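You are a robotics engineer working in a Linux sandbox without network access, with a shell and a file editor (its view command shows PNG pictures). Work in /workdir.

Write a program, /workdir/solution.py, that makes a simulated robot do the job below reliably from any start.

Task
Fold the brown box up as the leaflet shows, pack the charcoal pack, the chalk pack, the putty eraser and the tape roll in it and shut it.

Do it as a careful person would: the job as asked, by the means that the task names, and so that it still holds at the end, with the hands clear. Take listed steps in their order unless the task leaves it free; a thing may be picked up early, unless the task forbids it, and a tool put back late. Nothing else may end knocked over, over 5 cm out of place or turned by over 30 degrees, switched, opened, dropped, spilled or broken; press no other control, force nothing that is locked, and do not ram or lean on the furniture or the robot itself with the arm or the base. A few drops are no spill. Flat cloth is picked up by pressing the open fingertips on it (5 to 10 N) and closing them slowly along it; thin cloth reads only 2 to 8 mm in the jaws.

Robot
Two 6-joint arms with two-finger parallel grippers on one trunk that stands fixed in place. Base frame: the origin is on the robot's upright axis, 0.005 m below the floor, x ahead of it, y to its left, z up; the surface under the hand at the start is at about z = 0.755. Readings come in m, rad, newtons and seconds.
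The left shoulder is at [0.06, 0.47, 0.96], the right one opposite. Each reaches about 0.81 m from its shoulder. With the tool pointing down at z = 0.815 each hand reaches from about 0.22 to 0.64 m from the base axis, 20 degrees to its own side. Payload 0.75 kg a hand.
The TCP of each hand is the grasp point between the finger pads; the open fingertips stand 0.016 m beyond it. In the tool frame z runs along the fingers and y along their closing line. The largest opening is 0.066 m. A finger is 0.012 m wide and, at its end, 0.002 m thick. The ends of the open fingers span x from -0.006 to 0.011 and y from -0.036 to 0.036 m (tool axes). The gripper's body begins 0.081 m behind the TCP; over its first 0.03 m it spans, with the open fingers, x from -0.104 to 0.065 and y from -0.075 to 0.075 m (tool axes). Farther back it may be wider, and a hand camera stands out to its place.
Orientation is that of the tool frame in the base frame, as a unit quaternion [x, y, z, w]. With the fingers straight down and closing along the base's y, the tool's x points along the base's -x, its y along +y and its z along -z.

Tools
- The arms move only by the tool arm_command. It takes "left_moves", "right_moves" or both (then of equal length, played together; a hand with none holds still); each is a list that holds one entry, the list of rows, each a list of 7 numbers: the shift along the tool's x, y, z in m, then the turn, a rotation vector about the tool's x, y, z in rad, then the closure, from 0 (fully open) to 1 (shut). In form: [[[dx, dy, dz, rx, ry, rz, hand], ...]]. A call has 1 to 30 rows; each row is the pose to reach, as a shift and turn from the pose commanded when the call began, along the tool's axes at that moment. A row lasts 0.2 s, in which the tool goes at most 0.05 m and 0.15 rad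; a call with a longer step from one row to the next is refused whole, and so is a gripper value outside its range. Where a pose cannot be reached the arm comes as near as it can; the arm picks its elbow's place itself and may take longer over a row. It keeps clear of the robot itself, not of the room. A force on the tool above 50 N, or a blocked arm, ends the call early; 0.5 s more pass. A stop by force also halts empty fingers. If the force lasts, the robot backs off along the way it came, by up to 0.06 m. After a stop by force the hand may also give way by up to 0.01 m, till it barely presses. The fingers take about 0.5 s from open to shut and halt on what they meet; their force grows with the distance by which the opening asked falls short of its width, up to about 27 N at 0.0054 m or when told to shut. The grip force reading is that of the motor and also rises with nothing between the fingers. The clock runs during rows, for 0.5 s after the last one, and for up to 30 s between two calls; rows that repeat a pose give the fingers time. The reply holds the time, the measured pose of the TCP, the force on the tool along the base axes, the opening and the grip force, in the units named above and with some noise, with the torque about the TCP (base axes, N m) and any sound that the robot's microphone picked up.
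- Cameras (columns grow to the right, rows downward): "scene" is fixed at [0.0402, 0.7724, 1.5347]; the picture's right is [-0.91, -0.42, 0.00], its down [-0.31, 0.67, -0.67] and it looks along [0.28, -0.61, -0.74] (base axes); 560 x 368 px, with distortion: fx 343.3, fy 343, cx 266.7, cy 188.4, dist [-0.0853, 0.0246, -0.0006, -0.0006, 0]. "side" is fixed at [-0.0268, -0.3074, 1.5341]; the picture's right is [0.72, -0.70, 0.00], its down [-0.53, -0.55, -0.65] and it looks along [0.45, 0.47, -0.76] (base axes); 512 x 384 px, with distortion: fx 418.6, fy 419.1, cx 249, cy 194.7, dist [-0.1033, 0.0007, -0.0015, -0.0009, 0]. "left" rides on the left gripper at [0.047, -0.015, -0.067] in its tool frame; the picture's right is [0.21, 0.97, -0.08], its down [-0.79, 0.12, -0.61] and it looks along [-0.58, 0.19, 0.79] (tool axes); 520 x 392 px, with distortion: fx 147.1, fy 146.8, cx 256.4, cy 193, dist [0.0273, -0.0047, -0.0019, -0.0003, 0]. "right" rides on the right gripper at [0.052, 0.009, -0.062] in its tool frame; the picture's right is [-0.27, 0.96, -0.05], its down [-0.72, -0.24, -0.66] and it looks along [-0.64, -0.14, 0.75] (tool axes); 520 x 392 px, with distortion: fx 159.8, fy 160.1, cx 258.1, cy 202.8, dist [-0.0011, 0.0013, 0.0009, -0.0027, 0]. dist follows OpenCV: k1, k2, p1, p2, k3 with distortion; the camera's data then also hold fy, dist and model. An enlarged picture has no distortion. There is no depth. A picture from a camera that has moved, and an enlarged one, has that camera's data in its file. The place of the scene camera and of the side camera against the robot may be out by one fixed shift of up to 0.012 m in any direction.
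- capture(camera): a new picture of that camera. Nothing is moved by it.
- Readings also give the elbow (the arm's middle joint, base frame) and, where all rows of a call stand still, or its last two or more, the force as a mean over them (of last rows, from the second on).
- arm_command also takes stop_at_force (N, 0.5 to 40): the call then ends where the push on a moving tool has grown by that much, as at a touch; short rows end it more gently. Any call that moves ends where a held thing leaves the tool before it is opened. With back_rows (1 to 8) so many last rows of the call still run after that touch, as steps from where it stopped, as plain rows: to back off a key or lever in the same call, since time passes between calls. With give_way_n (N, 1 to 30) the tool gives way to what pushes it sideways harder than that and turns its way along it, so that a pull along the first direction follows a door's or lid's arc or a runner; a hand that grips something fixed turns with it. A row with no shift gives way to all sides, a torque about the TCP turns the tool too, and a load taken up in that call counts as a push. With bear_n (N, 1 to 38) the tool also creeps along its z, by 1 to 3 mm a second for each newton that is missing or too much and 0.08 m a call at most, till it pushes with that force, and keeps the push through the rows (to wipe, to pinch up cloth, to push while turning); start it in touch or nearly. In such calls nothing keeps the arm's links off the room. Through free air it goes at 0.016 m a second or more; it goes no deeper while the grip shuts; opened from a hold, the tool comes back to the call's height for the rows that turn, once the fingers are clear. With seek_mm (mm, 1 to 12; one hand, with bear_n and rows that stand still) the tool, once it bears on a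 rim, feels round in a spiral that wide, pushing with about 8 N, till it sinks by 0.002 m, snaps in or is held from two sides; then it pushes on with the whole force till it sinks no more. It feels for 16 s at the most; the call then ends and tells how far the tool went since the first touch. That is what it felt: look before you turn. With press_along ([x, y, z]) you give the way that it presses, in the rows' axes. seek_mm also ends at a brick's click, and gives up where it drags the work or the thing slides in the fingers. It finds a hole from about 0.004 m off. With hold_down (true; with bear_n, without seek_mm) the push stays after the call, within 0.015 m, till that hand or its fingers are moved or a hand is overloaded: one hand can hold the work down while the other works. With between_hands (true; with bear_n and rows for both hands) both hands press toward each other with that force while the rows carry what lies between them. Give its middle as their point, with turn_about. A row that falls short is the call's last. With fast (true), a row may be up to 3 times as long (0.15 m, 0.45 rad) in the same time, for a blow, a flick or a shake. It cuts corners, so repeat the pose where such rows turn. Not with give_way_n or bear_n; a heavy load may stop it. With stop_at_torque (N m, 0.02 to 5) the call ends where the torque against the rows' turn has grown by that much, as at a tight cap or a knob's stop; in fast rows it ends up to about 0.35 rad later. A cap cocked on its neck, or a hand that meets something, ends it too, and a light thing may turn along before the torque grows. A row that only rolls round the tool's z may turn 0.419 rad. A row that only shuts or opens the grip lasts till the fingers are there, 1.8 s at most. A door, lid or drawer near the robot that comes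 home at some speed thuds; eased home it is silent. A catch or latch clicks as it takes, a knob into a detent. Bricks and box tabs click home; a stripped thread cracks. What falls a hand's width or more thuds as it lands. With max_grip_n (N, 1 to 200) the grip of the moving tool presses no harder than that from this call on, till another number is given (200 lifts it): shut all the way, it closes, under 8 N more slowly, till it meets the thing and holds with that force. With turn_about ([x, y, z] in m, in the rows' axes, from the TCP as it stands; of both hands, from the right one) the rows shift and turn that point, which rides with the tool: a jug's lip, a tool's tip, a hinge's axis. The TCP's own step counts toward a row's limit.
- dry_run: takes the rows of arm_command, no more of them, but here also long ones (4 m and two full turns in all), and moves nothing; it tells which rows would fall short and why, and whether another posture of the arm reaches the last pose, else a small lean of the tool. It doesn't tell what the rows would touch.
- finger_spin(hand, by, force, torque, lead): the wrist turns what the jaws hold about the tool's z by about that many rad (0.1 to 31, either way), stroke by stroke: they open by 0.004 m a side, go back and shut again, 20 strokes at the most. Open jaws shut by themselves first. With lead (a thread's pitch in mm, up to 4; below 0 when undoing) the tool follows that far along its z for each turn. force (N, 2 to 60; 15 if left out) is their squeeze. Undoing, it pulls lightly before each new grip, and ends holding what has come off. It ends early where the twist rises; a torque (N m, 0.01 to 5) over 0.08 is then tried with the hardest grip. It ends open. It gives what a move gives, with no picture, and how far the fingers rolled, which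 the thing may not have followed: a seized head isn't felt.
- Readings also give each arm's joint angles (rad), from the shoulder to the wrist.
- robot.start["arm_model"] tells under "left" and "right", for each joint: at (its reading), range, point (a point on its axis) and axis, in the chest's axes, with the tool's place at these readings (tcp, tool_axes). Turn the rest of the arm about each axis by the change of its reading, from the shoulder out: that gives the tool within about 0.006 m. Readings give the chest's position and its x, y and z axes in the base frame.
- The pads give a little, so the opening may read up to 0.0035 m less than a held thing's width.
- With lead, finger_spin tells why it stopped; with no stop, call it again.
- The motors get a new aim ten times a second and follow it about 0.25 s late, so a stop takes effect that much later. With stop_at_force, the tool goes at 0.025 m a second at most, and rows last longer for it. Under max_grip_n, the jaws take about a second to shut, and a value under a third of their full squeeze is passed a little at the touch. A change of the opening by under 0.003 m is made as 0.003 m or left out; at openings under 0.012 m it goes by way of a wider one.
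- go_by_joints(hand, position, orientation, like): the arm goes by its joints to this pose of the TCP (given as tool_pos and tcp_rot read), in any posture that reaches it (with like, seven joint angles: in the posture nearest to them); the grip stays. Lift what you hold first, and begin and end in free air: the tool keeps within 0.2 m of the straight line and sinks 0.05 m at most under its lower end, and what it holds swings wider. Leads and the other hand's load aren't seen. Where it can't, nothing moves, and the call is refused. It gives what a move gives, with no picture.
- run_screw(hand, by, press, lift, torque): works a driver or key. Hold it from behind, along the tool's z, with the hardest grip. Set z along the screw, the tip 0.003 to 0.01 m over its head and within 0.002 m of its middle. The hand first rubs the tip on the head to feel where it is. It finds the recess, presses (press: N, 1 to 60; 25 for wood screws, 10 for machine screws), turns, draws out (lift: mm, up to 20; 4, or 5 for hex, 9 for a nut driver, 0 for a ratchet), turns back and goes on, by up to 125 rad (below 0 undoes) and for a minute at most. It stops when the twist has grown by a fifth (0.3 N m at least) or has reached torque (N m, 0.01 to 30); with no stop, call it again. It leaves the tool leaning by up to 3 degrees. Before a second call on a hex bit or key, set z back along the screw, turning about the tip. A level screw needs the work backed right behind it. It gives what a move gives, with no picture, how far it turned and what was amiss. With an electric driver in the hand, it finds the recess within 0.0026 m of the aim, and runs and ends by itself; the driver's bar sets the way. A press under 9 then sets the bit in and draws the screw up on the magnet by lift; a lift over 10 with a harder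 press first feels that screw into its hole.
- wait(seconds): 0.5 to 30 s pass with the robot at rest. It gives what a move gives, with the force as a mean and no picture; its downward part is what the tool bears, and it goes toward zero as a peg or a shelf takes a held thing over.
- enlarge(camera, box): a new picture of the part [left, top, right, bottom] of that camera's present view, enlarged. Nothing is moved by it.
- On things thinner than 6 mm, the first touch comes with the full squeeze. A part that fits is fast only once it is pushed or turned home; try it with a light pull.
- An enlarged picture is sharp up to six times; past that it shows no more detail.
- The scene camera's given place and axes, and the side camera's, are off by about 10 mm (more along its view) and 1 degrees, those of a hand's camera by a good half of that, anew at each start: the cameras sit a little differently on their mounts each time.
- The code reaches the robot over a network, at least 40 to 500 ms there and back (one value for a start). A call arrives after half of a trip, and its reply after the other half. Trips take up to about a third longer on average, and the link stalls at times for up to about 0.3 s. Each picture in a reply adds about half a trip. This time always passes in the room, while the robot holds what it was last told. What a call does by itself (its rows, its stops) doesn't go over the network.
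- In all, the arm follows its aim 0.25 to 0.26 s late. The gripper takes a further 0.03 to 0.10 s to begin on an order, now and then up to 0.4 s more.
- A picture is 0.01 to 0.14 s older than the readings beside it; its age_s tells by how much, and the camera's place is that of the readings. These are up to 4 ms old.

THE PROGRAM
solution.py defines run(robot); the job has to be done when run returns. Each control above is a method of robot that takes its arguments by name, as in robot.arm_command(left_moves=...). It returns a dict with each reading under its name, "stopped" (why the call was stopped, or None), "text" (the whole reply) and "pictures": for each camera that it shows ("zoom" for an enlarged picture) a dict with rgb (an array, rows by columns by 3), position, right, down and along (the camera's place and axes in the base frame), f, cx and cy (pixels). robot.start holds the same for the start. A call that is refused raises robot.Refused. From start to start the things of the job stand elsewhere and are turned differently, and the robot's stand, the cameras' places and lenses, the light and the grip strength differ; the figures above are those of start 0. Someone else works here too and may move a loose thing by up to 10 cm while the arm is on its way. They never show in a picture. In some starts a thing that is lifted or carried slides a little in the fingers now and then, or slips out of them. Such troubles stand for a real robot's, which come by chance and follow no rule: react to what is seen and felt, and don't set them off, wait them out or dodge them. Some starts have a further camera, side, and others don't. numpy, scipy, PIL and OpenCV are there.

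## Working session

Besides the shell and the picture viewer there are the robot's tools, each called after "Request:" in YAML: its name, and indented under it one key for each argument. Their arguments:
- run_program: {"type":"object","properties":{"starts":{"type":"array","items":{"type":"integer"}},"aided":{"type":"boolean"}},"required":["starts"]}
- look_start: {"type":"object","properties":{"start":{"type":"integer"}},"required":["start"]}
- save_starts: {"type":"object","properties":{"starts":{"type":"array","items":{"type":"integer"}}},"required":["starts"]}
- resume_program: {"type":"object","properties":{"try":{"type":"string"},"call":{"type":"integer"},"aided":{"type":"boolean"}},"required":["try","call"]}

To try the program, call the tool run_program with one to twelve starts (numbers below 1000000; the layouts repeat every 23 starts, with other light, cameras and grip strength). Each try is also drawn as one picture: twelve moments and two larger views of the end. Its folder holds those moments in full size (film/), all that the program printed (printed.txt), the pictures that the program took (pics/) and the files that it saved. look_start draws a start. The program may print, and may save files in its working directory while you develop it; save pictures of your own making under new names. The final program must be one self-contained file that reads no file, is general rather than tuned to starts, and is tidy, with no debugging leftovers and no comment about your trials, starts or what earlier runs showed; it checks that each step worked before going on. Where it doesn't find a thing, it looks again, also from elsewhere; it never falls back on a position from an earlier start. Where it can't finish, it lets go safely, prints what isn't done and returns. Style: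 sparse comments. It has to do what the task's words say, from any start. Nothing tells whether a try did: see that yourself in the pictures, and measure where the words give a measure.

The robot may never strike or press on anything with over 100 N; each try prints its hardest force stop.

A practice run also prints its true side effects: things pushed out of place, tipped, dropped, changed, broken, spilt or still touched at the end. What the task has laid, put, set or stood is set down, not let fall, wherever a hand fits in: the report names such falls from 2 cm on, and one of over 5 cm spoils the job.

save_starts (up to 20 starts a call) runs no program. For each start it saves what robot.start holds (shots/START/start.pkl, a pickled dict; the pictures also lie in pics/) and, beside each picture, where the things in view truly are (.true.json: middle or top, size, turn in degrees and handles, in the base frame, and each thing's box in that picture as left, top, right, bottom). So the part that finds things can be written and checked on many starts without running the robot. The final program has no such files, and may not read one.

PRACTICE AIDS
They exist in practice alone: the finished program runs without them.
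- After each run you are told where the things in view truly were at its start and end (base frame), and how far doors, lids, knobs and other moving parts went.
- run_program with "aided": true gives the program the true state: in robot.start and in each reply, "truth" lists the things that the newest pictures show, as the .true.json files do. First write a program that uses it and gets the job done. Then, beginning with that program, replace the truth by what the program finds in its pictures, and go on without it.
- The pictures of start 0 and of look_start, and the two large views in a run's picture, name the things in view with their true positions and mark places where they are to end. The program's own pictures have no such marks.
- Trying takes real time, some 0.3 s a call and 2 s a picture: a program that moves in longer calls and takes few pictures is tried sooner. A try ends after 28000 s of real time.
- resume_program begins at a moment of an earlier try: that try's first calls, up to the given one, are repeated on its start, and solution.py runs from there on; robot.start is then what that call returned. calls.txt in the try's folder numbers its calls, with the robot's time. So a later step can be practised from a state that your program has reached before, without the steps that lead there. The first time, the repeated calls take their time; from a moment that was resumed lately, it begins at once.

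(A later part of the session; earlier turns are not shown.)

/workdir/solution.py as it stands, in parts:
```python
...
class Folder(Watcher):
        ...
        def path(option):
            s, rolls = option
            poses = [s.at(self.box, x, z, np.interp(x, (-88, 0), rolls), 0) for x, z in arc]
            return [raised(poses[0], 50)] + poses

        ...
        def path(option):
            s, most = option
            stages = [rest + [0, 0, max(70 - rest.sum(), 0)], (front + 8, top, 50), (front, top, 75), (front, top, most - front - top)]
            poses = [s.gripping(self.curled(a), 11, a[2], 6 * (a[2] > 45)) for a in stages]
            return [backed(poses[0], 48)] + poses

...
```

Request:
run_program:
  starts: [233,234,235,236,237,238,239,240,241,242]

```text
start 233: the program ran to its end; ended at 1740 s after 748 calls; force stops 0; side effects: none; picture: runs/113_start233/film.png
truly, at the start (base frame, m): brown box middle [0.51, 0.186, 0.755], turned -5.0 degrees; charcoal pack middle [0.556, -0.102, 0.769], turned -97.0 degrees; brown box inside top [0.511, 0.187, 0.756], turned -5.0 degrees; chalk pack middle [0.482, -0.124, 0.77], turned -99.0 degrees; putty eraser middle [0.417, -0.101, 0.769], turned -161.0 degrees; tape roll middle [0.329, -0.13, 0.77], turned 32.0 degrees; narrow green board middle [0.458, -0.114, 0.757], turned -83.0 degrees; red drape middle [0.437, -0.332, 0.772], its own corners [[0.405, -0.315, 0.754], [0.357, -0.383, 0.77], [0.509, -0.391, 0.754], [0.461, -0.243, 0.754]], 29% lying open; brown box left front ear middle [0.386, 0.075, 0.755], turned to -0.0 degrees (shut 90.0, open 0.0); brown box inner wall middle [0.495, 0.016, 0.755], turned to 0.0 degrees (shut 90.0, open 0.0); brown box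 left side middle [0.397, 0.196, 0.755], turned to 0.0 degrees (shut 90.0, open 0.0); brown box wall top middle [0.497, 0.041, 0.755], turned to -0.0 degrees (shut 90.0, open 0.0); brown box front wall middle [0.5, 0.067, 0.755], turned to -0.0 degrees (shut 90.0, open 0.0); brown box left back ear middle [0.408, 0.314, 0.755], turned to 0.0 degrees (shut 90.0, open 0.0); brown box right front ear middle [0.613, 0.054, 0.755], turned to -0.0 degrees (shut 90.0, open 0.0); wooden tray middle [0.634, -0.342, 0.765], turned -92.0 degrees
truly, at the end (base frame, m): brown box middle [0.396, 0.059, 0.755], turned 8.0 degrees; charcoal pack middle [0.394, 0.009, 0.765], turned -172.0 degrees; brown box inside top [0.396, 0.061, 0.756], turned 8.0 degrees; chalk pack middle [0.351, 0.086, 0.765], turned -83.0 degrees; putty eraser middle [0.428, 0.125, 0.765], turned -8.0 degrees; tape roll middle [0.412, 0.075, 0.765], turned -4.0 degrees; brown box left back ear middle [0.318, 0.143, 0.777], turned to 89.4 degrees (shut 90.0, open 0.0); red drape middle [0.437, -0.332, 0.772], its own corners [[0.405, -0.315, 0.754], [0.357, -0.383, 0.77], [0.509, -0.391, 0.754], [0.461, -0.243, 0.754]], 29% lying open; brown box back wall middle [0.383, 0.156, 0.777], turned to 87.7 degrees (shut 90.0, open 0.0); brown box right back ear middle [0.449, 0.161, 0.777], turned to 89.4 degrees (shut 90.0, open 0.0); brown box lid middle [0.395, 0.066, 0.796], turned to 94.4 degrees (shut 90.0, open 0.0); brown box left lid wing middle [0.311, 0.052, 0.779], turned to 96.1 degrees (shut 90.0, open 0.0); brown box left side middle [0.305, 0.047, 0.777], turned to 89.5 degrees (shut 90.0, open 0.0); brown box left front ear middle [0.346, -0.042, 0.777], turned to 89.6 degrees (shut 90.0, open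 0.0); brown box wall top middle [0.409, -0.033, 0.8], turned to 92.2 degrees (shut 90.0, open 0.0); narrow green board middle [0.458, -0.114, 0.757], turned -83.0 degrees
truly, parts that move: brown box left front ear turns from 90 (shut) to 0 (open) degrees: -0 at the start, -3 to 145.8 on the way, 89.6 at the end; brown box inner wall turns from 90 (shut) to 0 (open) degrees: 0 at the start, 0 to 128.3 on the way, 86.9 at the end; brown box left side turns from 90 (shut) to 0 (open) degrees: 0 at the start, 0 to 136.5 on the way, 89.5 at the end; brown box wall top turns from 90 (shut) to 0 (open) degrees: -0 at the start, -0 to 93.8 on the way, 92.2 at the end; brown box front wall turns from 90 (shut) to 0 (open) degrees: -0 at the start, -2.5 to 90.7 on the way, 89.4 at the end; brown box left back ear turns from 90 (shut) to 0 (open) degrees: 0 at the start, -3.1 to 145.5 on the way, 89.4 at the end; brown box right front ear turns from 90 (shut) to 0 (open) degrees: -0 at the start, -4.8 to 147.6 on the way, 89.6 at the end; brown box back wall turns from 90 (shut) to 0 (open) degrees: -0 at the start, -1.9 to 90.5 on the way, 87.7 at the end

start 234: the program ran to its end; ended at 1867 s after 751 calls; force stops 0; side effects: none; picture: runs/113_start234/film.png
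truly, at the start (base frame, m): brown box middle [0.434, 0.131, 0.757], turned -9.0 degrees; charcoal pack middle [0.55, -0.155, 0.773], turned -117.0 degrees; brown box inside top [0.434, 0.133, 0.758], turned -9.0 degrees; chalk pack middle [0.491, -0.142, 0.773], turned 78.0 degrees; putty eraser middle [0.386, -0.139, 0.772], turned -176.0 degrees; tape roll middle [0.318, -0.17, 0.773], turned -174.0 degrees; red drape middle [0.413, -0.403, 0.774], its own corners [[0.381, -0.388, 0.756], [0.335, -0.456, 0.773], [0.487, -0.462, 0.756], [0.436, -0.315, 0.756]], 28% lying open; narrow green board middle [0.435, -0.157, 0.759], turned -91.0 degrees; brown box left front ear middle [0.303, 0.028, 0.757], turned to -0.0 degrees (shut 90.0, open 0.0); brown box left side middle [0.321, 0.148, 0.757], turned to 0.0 degrees (shut 90.0, open 0.0); brown box front wall middle [0.416, 0.013, 0.757], turned to -0.0 degrees (shut 90.0, open 0.0); brown box wall top middle [0.412, -0.012, 0.757], turned to -0.0 degrees (shut 90.0, open 0.0); brown box inner wall middle [0.408, -0.037, 0.757], turned to 0.0 degrees (shut 90.0, open 0.0); wooden tray middle [0.61, -0.41, 0.768], turned -91.0 degrees; brown box left back ear middle [0.339, 0.266, 0.757], turned to 0.0 degrees (shut 90.0, open 0.0); brown box right front ear middle [0.529, -0.006, 0.757], turned to -0.0 degrees (shut 90.0, open 0.0)
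truly, at the end (base frame, m): brown box middle [0.388, 0.03, 0.757], turned 2.0 degrees; charcoal pack middle [0.379, -0.018, 0.768], turned -178.0 degrees; brown box inside top [0.388, 0.032, 0.758], turned 2.0 degrees; chalk pack middle [0.357, 0.032, 0.768], turned -179.0 degrees; putty eraser middle [0.354, 0.091, 0.767], turned 2.0 degrees; tape roll middle [0.425, 0.084, 0.768], turned -70.0 degrees; brown box left back ear middle [0.319, 0.121, 0.78], turned to 89.4 degrees (shut 90.0, open 0.0); red drape middle [0.413, -0.403, 0.774], its own corners [[0.381, -0.388, 0.756], [0.335, -0.456, 0.773], [0.487, -0.462, 0.756], [0.436, -0.315, 0.756]], 28% lying open; brown box back wall middle [0.385, 0.128, 0.78], turned to 87.4 degrees (shut 90.0, open 0.0); brown box wall top middle [0.392, -0.063, 0.802], turned to 92.2 degrees (shut 90.0, open 0.0); brown box left front ear middle [0.329, -0.065, 0.78], turned to 89.6 degrees (shut 90.0, open 0.0); narrow green board middle [0.435, -0.157, 0.759], turned -91.0 degrees; brown box right back ear middle [0.451, 0.126, 0.78], turned to 89.4 degrees (shut 90.0, open 0.0); brown box front wall middle [0.392, -0.066, 0.78], turned to 89.4 degrees (shut 90.0, open 0.0); brown box left lid wing middle [0.303, 0.032, 0.781], turned to 96.3 degrees (shut 90.0, open 0.0); brown box inner wall middle [0.392, -0.059, 0.78], turned to 86.9 degrees (shut 90.0, open 0.0)
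truly, parts that move: brown box left front ear turns from 90 (shut) to 0 (open) degrees: -0 at the start, -2.5 to 146.5 on the way, 89.6 at the end; brown box left side turns from 90 (shut) to 0 (open) degrees: 0 at the start, 0 to 136.2 on the way, 89.5 at the end; brown box front wall turns from 90 (shut) to 0 (open) degrees: -0 at the start, -1.4 to 90.7 on the way, 89.4 at the end; brown box wall top turns from 90 (shut) to 0 (open) degrees: -0 at the start, -0.1 to 93.8 on the way, 92.2 at the end; brown box inner wall turns from 90 (shut) to 0 (open) degrees: 0 at the start, 0 to 130 on the way, 86.9 at the end; brown box left back ear turns from 90 (shut) to 0 (open) degrees: 0 at the start, -2.6 to 144.5 on the way, 89.4 at the end; brown box right front ear turns from 90 (shut) to 0 (open) degrees: -0 at the start, -4.2 to 146.3 on the way, 89.6 at the end; brown box back wall turns from 90 (shut) to 0 (open) degrees: -0 at the start, -1 to 90.5 on the way, 87.4 at the end

start 235: the program ran to its end; ended at 1711 s after 750 calls; force stops 0; side effects: none; picture: runs/113_start235/film.png
truly, at the start (base frame, m): brown box middle [0.502, 0.254, 0.755], turned 35.0 degrees; charcoal pack middle [0.599, -0.048, 0.771], turned 79.0 degrees; brown box inside top [0.501, 0.256, 0.756], turned 35.0 degrees; chalk pack middle [0.53, -0.05, 0.77], turned 91.0 degrees; putty eraser middle [0.454, -0.052, 0.77], turned -117.0 degrees; tape roll middle [0.346, -0.064, 0.771], turned 122.0 degrees; narrow green board middle [0.479, -0.069, 0.757], turned -80.0 degrees; brown box left front ear middle [0.479, 0.089, 0.755], turned to -0.0 degrees (shut 90.0, open 0.0); brown box left back ear middle [0.34, 0.285, 0.755], turned to 0.0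 degrees (shut 90.0, open 0.0); brown box back wall middle [0.432, 0.352, 0.755], turned to -0.0 degrees (shut 90.0, open 0.0); brown box left side middle [0.408, 0.188, 0.755], turned to 0.0 degrees (shut 90.0, open 0.0); brown box left lid wing middle [0.279, 0.387, 0.755], turned to 0.0 degrees (shut 90.0, open 0.0); brown box lid middle [0.366, 0.445, 0.755], turned to 0.0 degrees (shut 90.0, open 0.0); red drape middle [0.508, -0.286, 0.772], its own corners [[0.474, -0.276, 0.754], [0.439, -0.351, 0.77], [0.59, -0.333, 0.754], [0.517, -0.196, 0.754]], 28% lying open; brown box right back ear middle [0.526, 0.417, 0.755], turned to 0.0 degrees (shut 90.0, open 0.0); brown box right side middle [0.595, 0.32, 0.755], turned to 0.0 degrees (shut 90.0, open 0.0)
truly, at the end (base frame, m): brown box middle [0.403, 0.094, 0.755], turned 2.0 degrees; charcoal pack middle [0.454, 0.087, 0.765], turned 92.0 degrees; brown box inside top [0.403, 0.096, 0.756], turned 2.0 degrees; chalk pack middle [0.398, 0.064, 0.765], turned 93.0 degrees; putty eraser middle [0.353, 0.061, 0.764], turned -89.0 degrees; tape roll middle [0.359, 0.147, 0.766], turned -36.0 degrees; brown box left back ear middle [0.334, 0.185, 0.777], turned to 89.4 degrees (shut 90.0, open 0.0); brown box back wall middle [0.4, 0.191, 0.777], turned to 87.7 degrees (shut 90.0, open 0.0); brown box left lid wing middle [0.318, 0.095, 0.779], turned to 96.7 degrees (shut 90.0, open 0.0); brown box left side middle [0.312, 0.091, 0.777], turned to 89.6 degrees (shut 90.0, open 0.0); brown box lid middle [0.403, 0.101, 0.796], turned to 94.4 degrees (shut 90.0, open 0.0); brown box right back ear middle [0.466, 0.19, 0.777], turned to 89.4 degrees (shut 90.0, open 0.0); red drape middle [0.508, -0.286, 0.772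], its own corners [[0.474, -0.276, 0.754], [0.439, -0.351, 0.77], [0.59, -0.333, 0.754], [0.517, -0.196, 0.754]], 28% lying open; brown box right lid wing middle [0.488, 0.101, 0.779], turned to 96.5 degrees (shut 90.0, open 0.0)
truly, parts that move: brown box left front ear turns from 90 (shut) to 0 (open) degrees: -0 at the start, -3.8 to 146 on the way, 89.6 at the end; brown box left back ear turns from 90 (shut) to 0 (open) degrees: 0 at the start, -3.9 to 145.4 on the way, 89.4 at the end; brown box back wall turns from 90 (shut) to 0 (open) degrees: -0 at the start, -2.1 to 90.5 on the way, 87.7 at the end; brown box left side turns from 90 (shut) to 0 (open) degrees: 0 at the start, 0 to 137.1 on the way, 89.6 at the end; brown box left lid wing turns from 90 (shut) to 0 (open) degrees: 0 at the start, 0 to 162.5 on the way, 96.7 at the end; brown box lid turns from 90 (shut) to 0 (open) degrees: 0 at the start, -3.4 to 94.4 on the way, 94.4 at the end; brown box right back ear turns from 90 (shut) to 0 (open) degrees: 0 at the start, -4.5 to 144.2 on the way, 89.4 at the end; brown box right side turns from 90 (shut) to 0 (open) degrees: 0 at the start, 0 to 135.7 on the way, 89.5 at the end

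start 236: the program ran to its end; ended at 1943 s after 851 calls; force stops 0; side effects: none; picture: runs/113_start236/film.png
truly, at the start (base frame, m): brown box middle [0.417, 0.099, 0.752], turned 24.0 degrees; charcoal pack middle [0.599, -0.155, 0.767], turned 78.0 degrees; brown box inside top [0.416, 0.101, 0.754], turned 24.0 degrees; chalk pack middle [0.49, -0.16, 0.768], turned 119.0 degrees; putty eraser middle [0.409, -0.18, 0.768], turned 42.0 degrees; tape roll middle [0.334, -0.19, 0.768], turned -109.0 degrees; brown box left side middle [0.313, 0.053, 0.752], turned to 0.0 degrees (shut 90.0, open 0.0); brown box left back ear middle [0.265, 0.161, 0.752], turned to 0.0 degrees (shut 90.0, open 0.0); brown box back wall middle [0.368, 0.208, 0.752], turned to -0.0 degrees (shut 90.0, open 0.0); brown box left front ear middle [0.363, -0.059, 0.752], turned to -0.0 degrees (shut 90.0, open 0.0); brown box front wall middle [0.466, -0.01, 0.752], turned to -0.0 degrees (shut 90.0, open 0.0); brown box right side middle [0.521, 0.146, 0.752], turned to 0.0 degrees (shut 90.0, open 0.0); brown box left lid wing middle [0.225, 0.272, 0.752], turned to 0.0 degrees (shut 90.0, open 0.0); brown box right back ear middle [0.472, 0.254, 0.752], turned to 0.0 degrees (shut 90.0, open 0.0); brown box lid middle [0.322, 0.312, 0.752], turned to -0.0 degrees (shut 90.0, open 0.0); narrow green board middle [0.463, -0.178, 0.755], turned -84.0 degrees
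truly, at the end (base frame, m): brown box middle [0.4, 0.0, 0.752], turned -1.0 degrees; charcoal pack middle [0.348, -0.013, 0.763], turned -91.0 degrees; brown box inside top [0.4, 0.001, 0.754], turned -1.0 degrees; chalk pack middle [0.43, -0.038, 0.763], turned -1.0 degrees; putty eraser middle [0.38, 0.061, 0.763], turned -16.0 degrees; tape roll middle [0.438, 0.032, 0.763], turned 90.0 degrees; brown box left back ear middle [0.335, 0.094, 0.775], turned to 89.4 degrees (shut 90.0, open 0.0); brown box wall top middle [0.399, -0.094, 0.797], turned to 92.1 degrees (shut 90.0, open 0.0); brown box left front ear middle [0.336, -0.093, 0.775], turned to 89.6 degrees (shut 90.0, open 0.0); red drape middle [0.467, -0.407, 0.77], its own corners [[0.433, -0.393, 0.752], [0.391, -0.465, 0.768], [0.548, -0.463, 0.752], [0.483, -0.316, 0.752]], 29% lying open; brown box back wall middle [0.401, 0.097, 0.775], turned to 87.4 degrees (shut 90.0, open 0.0); brown box front wall middle [0.399, -0.097, 0.775], turned to 89.4 degrees (shut 90.0, open 0.0); brown box inner wall middle [0.399, -0.09, 0.775], turned to 87.0 degrees (shut 90.0, open 0.0); brown box lid flap middle [0.399, -0.086, 0.773], turned to 85.0 degrees (shut 90.0, open 0.0); narrow green board middle [0.463, -0.178, 0.755], turned -84.0 degrees; brown box right front ear middle [0.462, -0.095, 0.775], turned to 89.6 degrees (shut 90.0, open 0.0)
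truly, parts that move: brown box left side turns from 90 (shut) to 0 (open) degrees: 0 at the start, 0 to 136.9 on the way, 89.5 at the end; brown box left back ear turns from 90 (shut) to 0 (open) degrees: 0 at the start, -3.7 to 145.4 on the way, 89.4 at the end; brown box back wall turns from 90 (shut) to 0 (open) degrees: -0 at the start, -1.8 to 90.5 on the way, 87.4 at the end; brown box left front ear turns from 90 (shut) to 0 (open) degrees: -0 at the start, -3.5 to 145.7 on the way, 89.6 at the end; brown box front wall turns from 90 (shut) to 0 (open) degrees: -0 at the start, -2.4 to 90.7 on the way, 89.4 at the end; brown box right side turns from 90 (shut) to 0 (open) degrees: 0 at the start, 0 to 136.9 on the way, 89.6 at the end; brown box left lid wing turns from 90 (shut) to 0 (open) degrees: 0 at the start, 0 to 161.5 on the way, 96.2 at the end; brown box right back ear turns from 90 (shut) to 0 (open) degrees: 0 at the start, -3.7 to 144.9 on the way, 89.4 at the end

start 237: the program ran to its end; ended at 1863 s after 755 calls; force stops 0; side effects: none; picture: runs/113_start237/film.png
truly, at the start (base frame, m): brown box middle [0.491, 0.307, 0.761], turned 6.0 degrees; charcoal pack middle [0.591, -0.073, 0.777], turned -94.0 degrees; brown box inside top [0.49, 0.308, 0.763], turned 6.0 degrees; chalk pack middle [0.5, -0.068, 0.777], turned 83.0 degrees; putty eraser middle [0.44, -0.029, 0.776], turned 133.0 degrees; tape roll middle [0.34, -0.014, 0.777], turned -147.0 degrees; brown box left front ear middle [0.389, 0.174, 0.761], turned to -0.0 degrees (shut 90.0, open 0.0); brown box left side middle [0.377, 0.295, 0.761], turned to 0.0 degrees (shut 90.0, open 0.0); brown box front wall middle [0.503, 0.188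, 0.761], turned to -0.0 degrees (shut 90.0, open 0.0); brown box wall top middle [0.505, 0.162, 0.761], turned to -0.0 degrees (shut 90.0, open 0.0); brown box inner wall middle [0.508, 0.137, 0.761], turned to 0.0 degrees (shut 90.0, open 0.0); narrow green board middle [0.474, -0.049, 0.764], turned -99.0 degrees; brown box left back ear middle [0.365, 0.413, 0.761], turned to 0.0 degrees (shut 90.0, open 0.0); brown box back wall middle [0.479, 0.425, 0.761], turned to -0.0 degrees (shut 90.0, open 0.0); red drape middle [0.44, -0.262, 0.778], its own corners [[0.409, -0.244, 0.76], [0.358, -0.309, 0.777], [0.511, -0.325, 0.76], [0.469, -0.175, 0.76]], 27% lying open; brown box right front ear middle [0.616, 0.197, 0.761], turned to -0.0 degrees (shut 90.0, open 0.0)
truly, at the end (base frame, m): brown box middle [0.402, 0.142, 0.761], turned -4.0 degrees; charcoal pack middle [0.364, 0.139, 0.772], turned -80.0 degrees; brown box inside top [0.402, 0.143, 0.763], turned -4.0 degrees; chalk pack middle [0.431, 0.11, 0.772], turned 86.0 degrees; putty eraser middle [0.405, 0.203, 0.771], turned 85.0 degrees; tape roll middle [0.458, 0.193, 0.772], turned -109.0 degrees; brown box left back ear middle [0.343, 0.24, 0.784], turned to 89.4 degrees (shut 90.0, open 0.0); brown box left lid wing middle [0.317, 0.152, 0.785], turned to 95.2 degrees (shut 90.0, open 0.0); brown box left side middle [0.311, 0.148, 0.784], turned to 89.6 degrees (shut 90.0, open 0.0); brown box back wall middle [0.409, 0.239, 0.784], turned to 87.3 degrees (shut 90.0, open 0.0); brown box lid middle [0.403, 0.149, 0.803], turned to 94.7 degrees (shut 90.0, open 0.0); red drape middle [0.44, -0.262, 0.778], its own corners [[0.409, -0.244, 0.76], [0.358, -0.309, 0.777], [0.511, -0.325, 0.76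], [0.469, -0.175, 0.76]], 27% lying open; brown box right back ear middle [0.475, 0.23, 0.784], turned to 89.4 degrees (shut 90.0, open 0.0); brown box left front ear middle [0.332, 0.053, 0.784], turned to 89.6 degrees (shut 90.0, open 0.0); brown box wall top middle [0.395, 0.048, 0.806], turned to 92.6 degrees (shut 90.0, open 0.0); brown box right lid wing middle [0.488, 0.14, 0.785], turned to 93.9 degrees (shut 90.0, open 0.0)
truly, parts that move: brown box left front ear turns from 90 (shut) to 0 (open) degrees: -0 at the start, -3.1 to 147 on the way, 89.6 at the end; brown box left side turns from 90 (shut) to 0 (open) degrees: 0 at the start, -0.3 to 136.6 on the way, 89.6 at the end; brown box front wall turns from 90 (shut) to 0 (open) degrees: -0 at the start, -2 to 91.9 on the way, 89.4 at the end; brown box wall top turns from 90 (shut) to 0 (open) degrees: -0 at the start, -0.1 to 93.9 on the way, 92.6 at the end; brown box inner wall turns from 90 (shut) to 0 (open) degrees: 0 at the start, 0 to 124.2 on the way, 86.5 at the end; brown box left back ear turns from 90 (shut) to 0 (open) degrees: 0 at the start, -3.2 to 146.5 on the way, 89.4 at the end; brown box back wall turns from 90 (shut) to 0 (open) degrees: -0 at the start, -2.5 to 90.6 on the way, 87.3 at the end; brown box right front ear turns from 90 (shut) to 0 (open) degrees: -0 at the start, -4.4 to 145.4 on the way, 89.6 at the end

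start 238: the program ran to its end; ended at 1730 s after 772 calls; force stops 0; side effects: none; picture: runs/113_start238/film.png
truly, at the start (base frame, m): brown box middle [0.437, 0.072, 0.742], turned 2.0 degrees; charcoal pack middle [0.33, -0.242, 0.759], turned -70.0 degrees; brown box inside top [0.437, 0.073, 0.743], turned 2.0 degrees; chalk pack middle [0.408, -0.241, 0.758], turned 34.0 degrees; putty eraser middle [0.503, -0.226, 0.758], turned -90.0 degrees; tape roll middle [0.56, -0.227, 0.758], turned 93.0 degrees; brown box left side middle [0.323, 0.067, 0.742], turned to 0.0 degrees (shut 90.0, open 0.0); brown box left front ear middle [0.328, -0.055, 0.742], turned to -0.0 degrees (shut 90.0, open 0.0); brown box left back ear middle [0.318, 0.186, 0.742], turned to 0.0 degrees (shut 90.0, open 0.0); brown box front wall middle [0.442, -0.048, 0.742], turned to -0.0 degrees (shut 90.0, open 0.0); brown box back wall middle [0.432, 0.191, 0.742], turned to -0.0 degrees (shut 90.0, open 0.0); brown box wall top middle [0.443, -0.073, 0.742], turned to 0.0 degrees (shut 90.0, open 0.0); brown box inner wall middle [0.444, -0.099, 0.742], turned to 0.0 degrees (shut 90.0, open 0.0); brown box right side middle [0.551, 0.076, 0.742], turned to 0.0 degrees (shut 90.0, open 0.0); brown box right front ear middle [0.556, -0.046, 0.742], turned to -0.0 degrees (shut 90.0, open 0.0); narrow green board middle [0.451, -0.241, 0.745], turned 90.0 degrees
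truly, at the end (base frame, m): brown box middle [0.396, -0.002, 0.742], turned 0.0 degrees; charcoal pack middle [0.384, 0.063, 0.753], turned 0.0 degrees; brown box inside top [0.396, 0.0, 0.743], turned 0.0 degrees; chalk pack middle [0.365, 0.011, 0.752], turned 0.0 degrees; putty eraser middle [0.37, -0.051, 0.752], turned -180.0 degrees; tape roll middle [0.435, -0.042, 0.752], turned 64.0 degrees; red drape middle [0.409, -0.433, 0.759], its own corners [[0.376, -0.418, 0.741], [0.332, -0.488, 0.758], [0.484, -0.489, 0.741], [0.429, -0.344, 0.741]], 28% lying open; brown box wall top middle [0.396, -0.095, 0.787], turned to 92.2 degrees (shut 90.0, open 0.0); brown box left back ear middle [0.33, 0.091, 0.765], turned to 89.4 degrees (shut 90.0, open 0.0); brown box left front ear middle [0.333, -0.095, 0.765], turned to 89.6 degrees (shut 90.0, open 0.0); narrow green board middle [0.451, -0.241, 0.745], turned 90.0 degrees; brown box back wall middle [0.396, 0.096, 0.765], turned to 87.4 degrees (shut 90.0, open 0.0); brown box front wall middle [0.396, -0.099, 0.765], turned to 89.4 degrees (shut 90.0, open 0.0); brown box inner wall middle [0.396, -0.091, 0.765], turned to 86.9 degrees (shut 90.0, open 0.0); brown box lid flap middle [0.396, -0.087, 0.762], turned to 84.9 degrees (shut 90.0, open 0.0); brown box right back ear middle [0.462, 0.092, 0.764], turned to 89.4 degrees (shut 90.0, open 0.0)
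truly, parts that move: brown box left side turns from 90 (shut) to 0 (open) degrees: 0 at the start, 0 to 137 on the way, 89.5 at the end; brown box left front ear turns from 90 (shut) to 0 (open) degrees: -0 at the start, -3.6 to 145.9 on the way, 89.6 at the end; brown box left back ear turns from 90 (shut) to 0 (open) degrees: 0 at the start, -3.8 to 145.4 on the way, 89.4 at the end; brown box front wall turns from 90 (shut) to 0 (open) degrees: -0 at the start, -1.6 to 90.7 on the way, 89.4 at the end; brown box back wall turns from 90 (shut) to 0 (open) degrees: -0 at the start, -1.7 to 90.5 on the way, 87.4 at the end; brown box wall top turns from 90 (shut) to 0 (open) degrees: 0 at the start, 0 to 93.8 on the way, 92.2 at the end; brown box inner wall turns from 90 (shut) to 0 (open) degrees: 0 at the start, 0 to 126.7 on the way, 86.9 at the end; brown box right side turns from 90 (shut) to 0 (open) degrees: 0 at the start, 0 to 137.7 on the way, 89.6 at the end

start 239: the program ran to its end; ended at 1888 s after 835 calls; force stops 0; side effects: none; picture: runs/113_start239/film.png
truly, at the start (base frame, m): brown box middle [0.462, 0.166, 0.754], turned 3.0 degrees; charcoal pack middle [0.569, -0.139, 0.769], turned -82.0 degrees; brown box inside top [0.462, 0.168, 0.756], turned 3.0 degrees; chalk pack middle [0.472, -0.139, 0.77], turned 106.0 degrees; putty eraser middle [0.412, -0.162, 0.769], turned -34.0 degrees; tape roll middle [0.322, -0.158, 0.77], turned 105.0 degrees; narrow green board middle [0.434, -0.158, 0.757], turned -86.0 degrees; brown box left front ear middle [0.353, 0.04, 0.754], turned to -0.0 degrees (shut 90.0, open 0.0); brown box inner wall middle [0.47, -0.004, 0.754], turned to 0.0 degrees (shut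 90.0, open 0.0); brown box left side middle [0.348, 0.161, 0.754], turned to 0.0 degrees (shut 90.0, open 0.0); brown box wall top middle [0.468, 0.021, 0.754], turned to 0.0 degrees (shut 90.0, open 0.0); red drape middle [0.338, -0.384, 0.771], its own corners [[0.308, -0.364, 0.753], [0.253, -0.426, 0.769], [0.403, -0.451, 0.753], [0.371, -0.299, 0.753]], 28% lying open; brown box front wall middle [0.467, 0.047, 0.754], turned to -0.0 degrees (shut 90.0, open 0.0); brown box left back ear middle [0.343, 0.28, 0.754], turned to 0.0 degrees (shut 90.0, open 0.0); brown box right front ear middle [0.581, 0.05, 0.754], turned to -0.0 degrees (shut 90.0, open 0.0); brown box back wall middle [0.457, 0.285, 0.754], turned to -0.0 degrees (shut 90.0, open 0.0)
truly, at the end (base frame, m): brown box middle [0.393, 0.026, 0.754], turned 7.0 degrees; charcoal pack middle [0.438, 0.064, 0.764], turned -83.0 degrees; brown box inside top [0.393, 0.028, 0.756], turned 7.0 degrees; chalk pack middle [0.357, 0.053, 0.765], turned -174.0 degrees; putty eraser middle [0.427, -0.021, 0.764], turned 172.0 degrees; tape roll middle [0.358, -0.016, 0.765], turned 81.0 degrees; red drape middle [0.338, -0.384, 0.771], its own corners [[0.308, -0.364, 0.753], [0.253, -0.426, 0.769], [0.403, -0.451, 0.753], [0.371, -0.299, 0.753]], 28% lying open; brown box left back ear middle [0.316, 0.112, 0.777], turned to 89.4 degrees (shut 90.0, open 0.0); brown box back wall middle [0.382, 0.123, 0.777], turned to 87.3 degrees (shut 90.0, open 0.0); brown box left front ear middle [0.341, -0.074, 0.777], turned to 89.6 degrees (shut 90.0, open 0.0); brown box wall top middle [0.404, -0.067, 0.799], turned to 92.0 degrees (shut 90.0, open 0.0); brown box right back ear middle [0.448, 0.127, 0.777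], turned to 89.4 degrees (shut 90.0, open 0.0); narrow green board middle [0.436, -0.157, 0.757], turned -86.0 degrees; brown box front wall middle [0.404, -0.07, 0.777], turned to 89.4 degrees (shut 90.0, open 0.0); brown box lid middle [0.392, 0.033, 0.796], turned to 94.7 degrees (shut 90.0, open 0.0); brown box inner wall middle [0.403, -0.063, 0.777], turned to 87.1 degrees (shut 90.0, open 0.0)
truly, parts that move: brown box left front ear turns from 90 (shut) to 0 (open) degrees: -0 at the start, -2.7 to 148 on the way, 89.6 at the end; brown box inner wall turns from 90 (shut) to 0 (open) degrees: 0 at the start, -0.3 to 140.3 on the way, 87.1 at the end; brown box left side turns from 90 (shut) to 0 (open) degrees: 0 at the start, -0.6 to 136.3 on the way, 89.7 at the end; brown box wall top turns from 90 (shut) to 0 (open) degrees: 0 at the start, -0.5 to 93.9 on the way, 92 at the end; brown box front wall turns from 90 (shut) to 0 (open) degrees: -0 at the start, -3.3 to 91 on the way, 89.4 at the end; brown box left back ear turns from 90 (shut) to 0 (open) degrees: 0 at the start, -2.8 to 144 on the way, 89.4 at the end; brown box right front ear turns from 90 (shut) to 0 (open) degrees: -0 at the start, -3.5 to 144.6 on the way, 89.6 at the end; brown box back wall turns from 90 (shut) to 0 (open) degrees: -0 at the start, -1.8 to 90.5 on the way, 87.3 at the end

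start 240: the program ran to its end; ended at 2139 s after 960 calls; force stops 0; side effects: none; picture: runs/113_start240/film.png
truly, at the start (base frame, m): brown box middle [0.443, 0.124, 0.75], turned 9.0 degrees; charcoal pack middle [0.662, -0.15, 0.767], turned -78.0 degrees; brown box inside top [0.443, 0.126, 0.752], turned 9.0 degrees; chalk pack middle [0.593, -0.188, 0.766], turned 59.0 degrees; putty eraser middle [0.522, -0.178, 0.766], turned -23.0 degrees; tape roll middle [0.456, -0.196, 0.766], turned 80.0 degrees; brown box left side middle [0.33, 0.105, 0.75], turned to -0.0 degrees (shut 90.0, open 0.0); brown box left back ear middle [0.311, 0.222, 0.75], turned to 0.0 degrees (shut 90.0, open 0.0); brown box back wall middle [0.423, 0.242, 0.75], turned to -0.0 degrees (shut 90.0, open 0.0); brown box left front ear middle [0.35, -0.015, 0.75], turned to -0.0 degrees (shut 90.0, open 0.0); brown box front wall middle [0.462, 0.006, 0.75], turned to -0.0 degrees (shut 90.0, open 0.0); brown box left lid wing middle [0.301, 0.34, 0.75], turned to 0.0 degrees (shut 90.0, open 0.0); brown box wall top middle [0.467, -0.019, 0.75], turned to 0.0 degrees (shut 90.0, open 0.0); brown box lid middle [0.405, 0.354, 0.75], turned to 0.0 degrees (shut 90.0, open 0.0); narrow green board middle [0.562, -0.183, 0.753], turned -78.0 degrees; brown box right side middle [0.556, 0.143, 0.75], turned to 0.0 degrees (shut 90.0, open 0.0)
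truly, at the end (base frame, m): brown box middle [0.454, 0.022, 0.75], turned 5.0 degrees; charcoal pack middle [0.51, 0.019, 0.762], turned -87.0 degrees; brown box inside top [0.454, 0.024, 0.752], turned 5.0 degrees; chalk pack middle [0.449, 0.0, 0.761], turned 96.0 degrees; putty eraser middle [0.406, -0.012, 0.761], turned -84.0 degrees; tape roll middle [0.42, 0.071, 0.761], turned -124.0 degrees; brown box left back ear middle [0.379, 0.109, 0.773], turned to 89.4 degrees (shut 90.0, open 0.0); brown box back wall middle [0.445, 0.119, 0.773], turned to 87.4 degrees (shut 90.0, open 0.0); brown box left front ear middle [0.4, -0.077, 0.773], turned to 89.6 degrees (shut 90.0, open 0.0); brown box wall top middle [0.463, -0.071, 0.795], turned to 92.1 degrees (shut 90.0, open 0.0); brown box front wall middle [0.463, -0.074, 0.773], turned to 89.4 degrees (shut 90.0, open 0.0); brown box left lid wing middle [0.369, 0.019, 0.775], turned to 96.8 degrees (shut 90.0, open 0.0)
truly, parts that move: brown box left side turns from 90 (shut) to 0 (open) degrees: -0 at the start, -0 to 137.7 on the way, 89.6 at the end; brown box left back ear turns from 90 (shut) to 0 (open) degrees: 0 at the start, -4 to 145 on the way, 89.4 at the end; brown box back wall turns from 90 (shut) to 0 (open) degrees: -0 at the start, -1.6 to 90.5 on the way, 87.4 at the end; brown box left front ear turns from 90 (shut) to 0 (open) degrees: -0 at the start, -3.9 to 145.4 on the way, 89.6 at the end; brown box front wall turns from 90 (shut) to 0 (open) degrees: -0 at the start, -3.1 to 91.4 on the way, 89.4 at the end; brown box left lid wing turns from 90 (shut) to 0 (open) degrees: 0 at the start, 0 to 162.3 on the way, 96.8 at the end; brown box wall top turns from 90 (shut) to 0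 (open) degrees: 0 at the start, -0.1 to 93.8 on the way, 92.1 at the end; brown box lid turns from 90 (shut) to 0 (open) degrees: 0 at the start, -2.6 to 94.7 on the way, 94.7 at the end

start 241: the program ran to its end; ended at 1779 s after 804 calls; force stops 0; side effects: none; picture: runs/113_start241/film.png
truly, at the start (base frame, m): brown box middle [0.399, 0.104, 0.749], turned -24.0 degrees; charcoal pack middle [0.547, -0.21, 0.765], turned -135.0 degrees; brown box inside top [0.4, 0.106, 0.75], turned -24.0 degrees; chalk pack middle [0.476, -0.182, 0.763], turned 76.0 degrees; putty eraser middle [0.385, -0.161, 0.764], turned 161.0 degrees; tape roll middle [0.319, -0.154, 0.764], turned 4.0 degrees; brown box left front ear middle [0.246, 0.039, 0.749], turned to -0.0 degrees (shut 90.0, open 0.0); brown box left side middle [0.295, 0.151, 0.749], turned to 0.0 degrees (shut 90.0, open 0.0); brown box front wall middle [0.351, -0.005, 0.749], turned to -0.0 degrees (shut 90.0, open 0.0); brown box wall top middle [0.34, -0.028, 0.749], turned to 0.0 degrees (shut 90.0, open 0.0); brown box inner wall middle [0.33, -0.052, 0.749], turned to 0.0 degrees (shut 90.0, open 0.0); narrow green board middle [0.43, -0.184, 0.751], turned -100.0 degrees; brown box left back ear middle [0.343, 0.259, 0.749], turned to 0.0 degrees (shut 90.0, open 0.0); brown box back wall middle [0.448, 0.213, 0.749], turned to -0.0 degrees (shut 90.0, open 0.0); brown box right front ear middle [0.454, -0.053, 0.749], turned to -0.0 degrees (shut 90.0, open 0.0); red drape middle [0.406, -0.385, 0.766], its own corners [[0.373, -0.368, 0.748], [0.326, -0.436, 0.764], [0.482, -0.449, 0.748], [0.429, -0.296, 0.748]], 29% lying open
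truly, at the end (base frame, m): brown box middle [0.393, 0.018, 0.749], turned 3.0 degrees; charcoal pack middle [0.346, -0.004, 0.76], turned 93.0 degrees; brown box inside top [0.393, 0.02, 0.75], turned 3.0 degrees; chalk pack middle [0.423, -0.018, 0.758], turned 3.0 degrees; putty eraser middle [0.371, 0.076, 0.759], turned -12.0 degrees; tape roll middle [0.432, 0.049, 0.759], turned -167.0 degrees; red drape middle [0.406, -0.385, 0.766], its own corners [[0.373, -0.368, 0.748], [0.326, -0.436, 0.764], [0.482, -0.449, 0.748], [0.429, -0.296, 0.748]], 29% lying open; brown box left back ear middle [0.322, 0.108, 0.771], turned to 89.4 degrees (shut 90.0, open 0.0); brown box back wall middle [0.387, 0.116, 0.771], turned to 87.4 degrees (shut 90.0, open 0.0); brown box left front ear middle [0.335, -0.078, 0.771], turned to 89.6 degrees (shut 90.0, open 0.0); brown box wall top middle [0.398, -0.075, 0.794], turned to 92.2 degrees (shut 90.0, open 0.0); narrow green board middle [0.43, -0.184, 0.751], turned -100.0 degrees; brown box front wall middle [0.398, -0.079, 0.771], turned to 89.4 degrees (shut 90.0, open 0.0); brown box inner wall middle [0.397, -0.071, 0.771], turned to 86.9 degrees (shut 90.0, open 0.0); brown box lid flap middle [0.397, -0.067, 0.769], turned to 84.9 degrees (shut 90.0, open 0.0); brown box right back ear middle [0.454, 0.115, 0.771], turned to 89.4 degrees (shut 90.0, open 0.0)
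truly, parts that move: brown box left front ear turns from 90 (shut) to 0 (open) degrees: -0 at the start, -2.9 to 144.5 on the way, 89.6 at the end; brown box left side turns from 90 (shut) to 0 (open) degrees: 0 at the start, -0.3 to 136.5 on the way, 89.5 at the end; brown box front wall turns from 90 (shut) to 0 (open) degrees: -0 at the start, -1.6 to 90.6 on the way, 89.4 at the end; brown box wall top turns from 90 (shut) to 0 (open) degrees: 0 at the start, 0 to 93.8 on the way, 92.2 at the end; brown box inner wall turns from 90 (shut) to 0 (open) degrees: 0 at the start, 0 to 126.4 on the way, 86.9 at the end; brown box left back ear turns from 90 (shut) to 0 (open) degrees: 0 at the start, -3.3 to 144.8 on the way, 89.4 at the end; brown box back wall turns from 90 (shut) to 0 (open) degrees: -0 at the start, -2.5 to 90.5 on the way, 87.4 at the end; brown box right front ear turns from 90 (shut) to 0 (open) degrees: -0 at the start, -1.9 to 145.9 on the way, 89.6 at the end

start 242: the program ran to its end; ended at 1985 s after 729 calls; force stops 0; side effects: none; picture: runs/113_start242/film.png
truly, at the start (base frame, m): brown box middle [0.502, 0.234, 0.754], turned 4.0 degrees; charcoal pack middle [0.581, -0.098, 0.769], turned -103.0 degrees; brown box inside top [0.502, 0.236, 0.755], turned 4.0 degrees; chalk pack middle [0.519, -0.069, 0.769], turned -127.0 degrees; putty eraser middle [0.445, -0.04, 0.768], turned -75.0 degrees; tape roll middle [0.379, -0.035, 0.769], turned -174.0 degrees; brown box left front ear middle [0.397, 0.105, 0.754], turned to -0.0 degrees (shut 90.0, open 0.0); brown box left side middle [0.388, 0.226, 0.754], turned to 0.0 degrees (shut 90.0, open 0.0); narrow green board middle [0.476, -0.07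, 0.756], turned -101.0 degrees; red drape middle [0.455, -0.292, 0.771], its own corners [[0.421, -0.278, 0.753], [0.379, -0.348, 0.769], [0.529, -0.347, 0.753], [0.473, -0.202, 0.753]], 29% lying open; brown box front wall middle [0.51, 0.115, 0.754], turned to -0.0 degrees (shut 90.0, open 0.0); brown box wall top middle [0.512, 0.089, 0.754], turned to 0.0 degrees (shut 90.0, open 0.0); brown box left back ear middle [0.381, 0.345, 0.754], turned to 0.0 degrees (shut 90.0, open 0.0); brown box inner wall middle [0.514, 0.064, 0.754], turned to 0.0 degrees (shut 90.0, open 0.0); brown box back wall middle [0.494, 0.353, 0.754], turned to -0.0 degrees (shut 90.0, open 0.0); brown box right front ear middle [0.624, 0.12, 0.754], turned to -0.0 degrees (shut 90.0, open 0.0)
truly, at the end (base frame, m): brown box middle [0.411, 0.122, 0.754], turned -3.0 degrees; charcoal pack middle [0.381, 0.103, 0.764], turned -94.0 degrees; brown box inside top [0.412, 0.124, 0.755], turned -3.0 degrees; chalk pack middle [0.435, 0.093, 0.764], turned -91.0 degrees; putty eraser middle [0.385, 0.188, 0.763], turned 178.0 degrees; tape roll middle [0.456, 0.174, 0.764], turned -33.0 degrees; brown box left back ear middle [0.349, 0.219, 0.776], turned to 89.4 degrees (shut 90.0, open 0.0); brown box back wall middle [0.416, 0.22, 0.776], turned to 87.4 degrees (shut 90.0, open 0.0); brown box left lid wing middle [0.327, 0.131, 0.778], turned to 96.0 degrees (shut 90.0, open 0.0); brown box left side middle [0.32, 0.126, 0.776], turned to 89.6 degrees (shut 90.0, open 0.0); brown box lid middle [0.412, 0.129, 0.795], turned to 94.7 degrees (shut 90.0, open 0.0); red drape middle [0.455, -0.292, 0.771], its own corners [[0.421, -0.278, 0.753], [0.379, -0.348, 0.769], [0.529, -0.347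, 0.753], [0.473, -0.202, 0.753]], 29% lying open; brown box right back ear middle [0.482, 0.213, 0.776], turned to 89.4 degrees (shut 90.0, open 0.0); brown box left front ear middle [0.344, 0.032, 0.776], turned to 89.6 degrees (shut 90.0, open 0.0); brown box wall top middle [0.407, 0.029, 0.798], turned to 92.2 degrees (shut 90.0, open 0.0); brown box right lid wing middle [0.496, 0.123, 0.778], turned to 97.5 degrees (shut 90.0, open 0.0)
truly, parts that move: brown box left front ear turns from 90 (shut) to 0 (open) degrees: -0 at the start, -2.9 to 144.3 on the way, 89.6 at the end; brown box left side turns from 90 (shut) to 0 (open) degrees: 0 at the start, 0 to 136.4 on the way, 89.6 at the end; brown box front wall turns from 90 (shut) to 0 (open) degrees: -0 at the start, -4.3 to 90.7 on the way, 89.4 at the end; brown box wall top turns from 90 (shut) to 0 (open) degrees: 0 at the start, -0.1 to 93.8 on the way, 92.2 at the end; brown box left back ear turns from 90 (shut) to 0 (open) degrees: 0 at the start, -3 to 144.8 on the way, 89.4 at the end; brown box inner wall turns from 90 (shut) to 0 (open) degrees: 0 at the start, 0 to 129 on the way, 86.9 at the end; brown box back wall turns from 90 (shut) to 0 (open) degrees: -0 at the start, -1.7 to 90.5 on the way, 87.4 at the end; brown box right front ear turns from 90 (shut) to 0 (open) degrees: -0 at the start, -5.7 to 145.9 on the way, 89.6 at the end
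```

```bash
cd /workdir && cmp solution.py runs/113_start233/solution.py && echo same; wc -c runs/113_*/printed.txt | tail -11 | awk '{printf "%s ", $1}'; echo; grep -nE "open\(|pickle|truth|import " solution.py | head -20; grep -n "#" solution.py | cut -c1-170; grep -n "print(" solution.py; python3 - <<'E'
import glob,os,numpy as np
from PIL import Image, ImageDraw
ims=[]
for d in sorted(glob.glob('runs/113_*')):
    f=sorted(glob.glob(d+'/pics/*zoom.png'),key=lambda f:int(os.path.basename(f).split('_')[0]))[-1]
    im=Image.open(f).convert('RGB').resize((320,240)); ImageDraw.Draw(im).text((4,4),d[-3:],fill=(255,0,0)); ims.append(np.array(im))
ims+=[0*ims[0]]*2
Image.fromarray(np.vstack([np.hstack(ims[i:i+4]) for i in range(0,12,4)])).save('v/m1.png')
E
```

```text
same
0 0 0 0 0 0 0 0 0 0 0 
2:import math
3:import re
4:from collections import namedtuple
5:from contextlib import suppress
6:from functools import partial
7:from itertools import islice, product
9:import cv2
10:import numpy as np
11:from scipy import ndimage
12:from scipy.spatial.transform import Rotation
828:# Usual size in mm, and the margins by which a log colour suits the thing.
1321:    keeps = 0.59  # the share of a bend that a crease keeps
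1351:        slanted = turned(min(roll, 35), 5)  # upright, a finger may wedge in the slit and take the card along
1378:        if self.slippery and self.box.angles[ear] < 10:  # a raised ear sits deeper in the fingers the next time
1978:        if arm.error()[2] < -6 * MM:  # an end rests on a wall
2054:        self.box = self.box.bent({'back': 48, 'lid': 45})  # where the lid springs to if it gets away
2112:SHIFTS = ((0, 0), (0, 0.05), (0.02, -0.05), (-0.01, 0.08), (0, -0.11), (0.03, 0.06))  # of the box, in turn, while a step is out of reach
2194:        print(f'Not done: {task} and the steps after it ({trouble}).')
```

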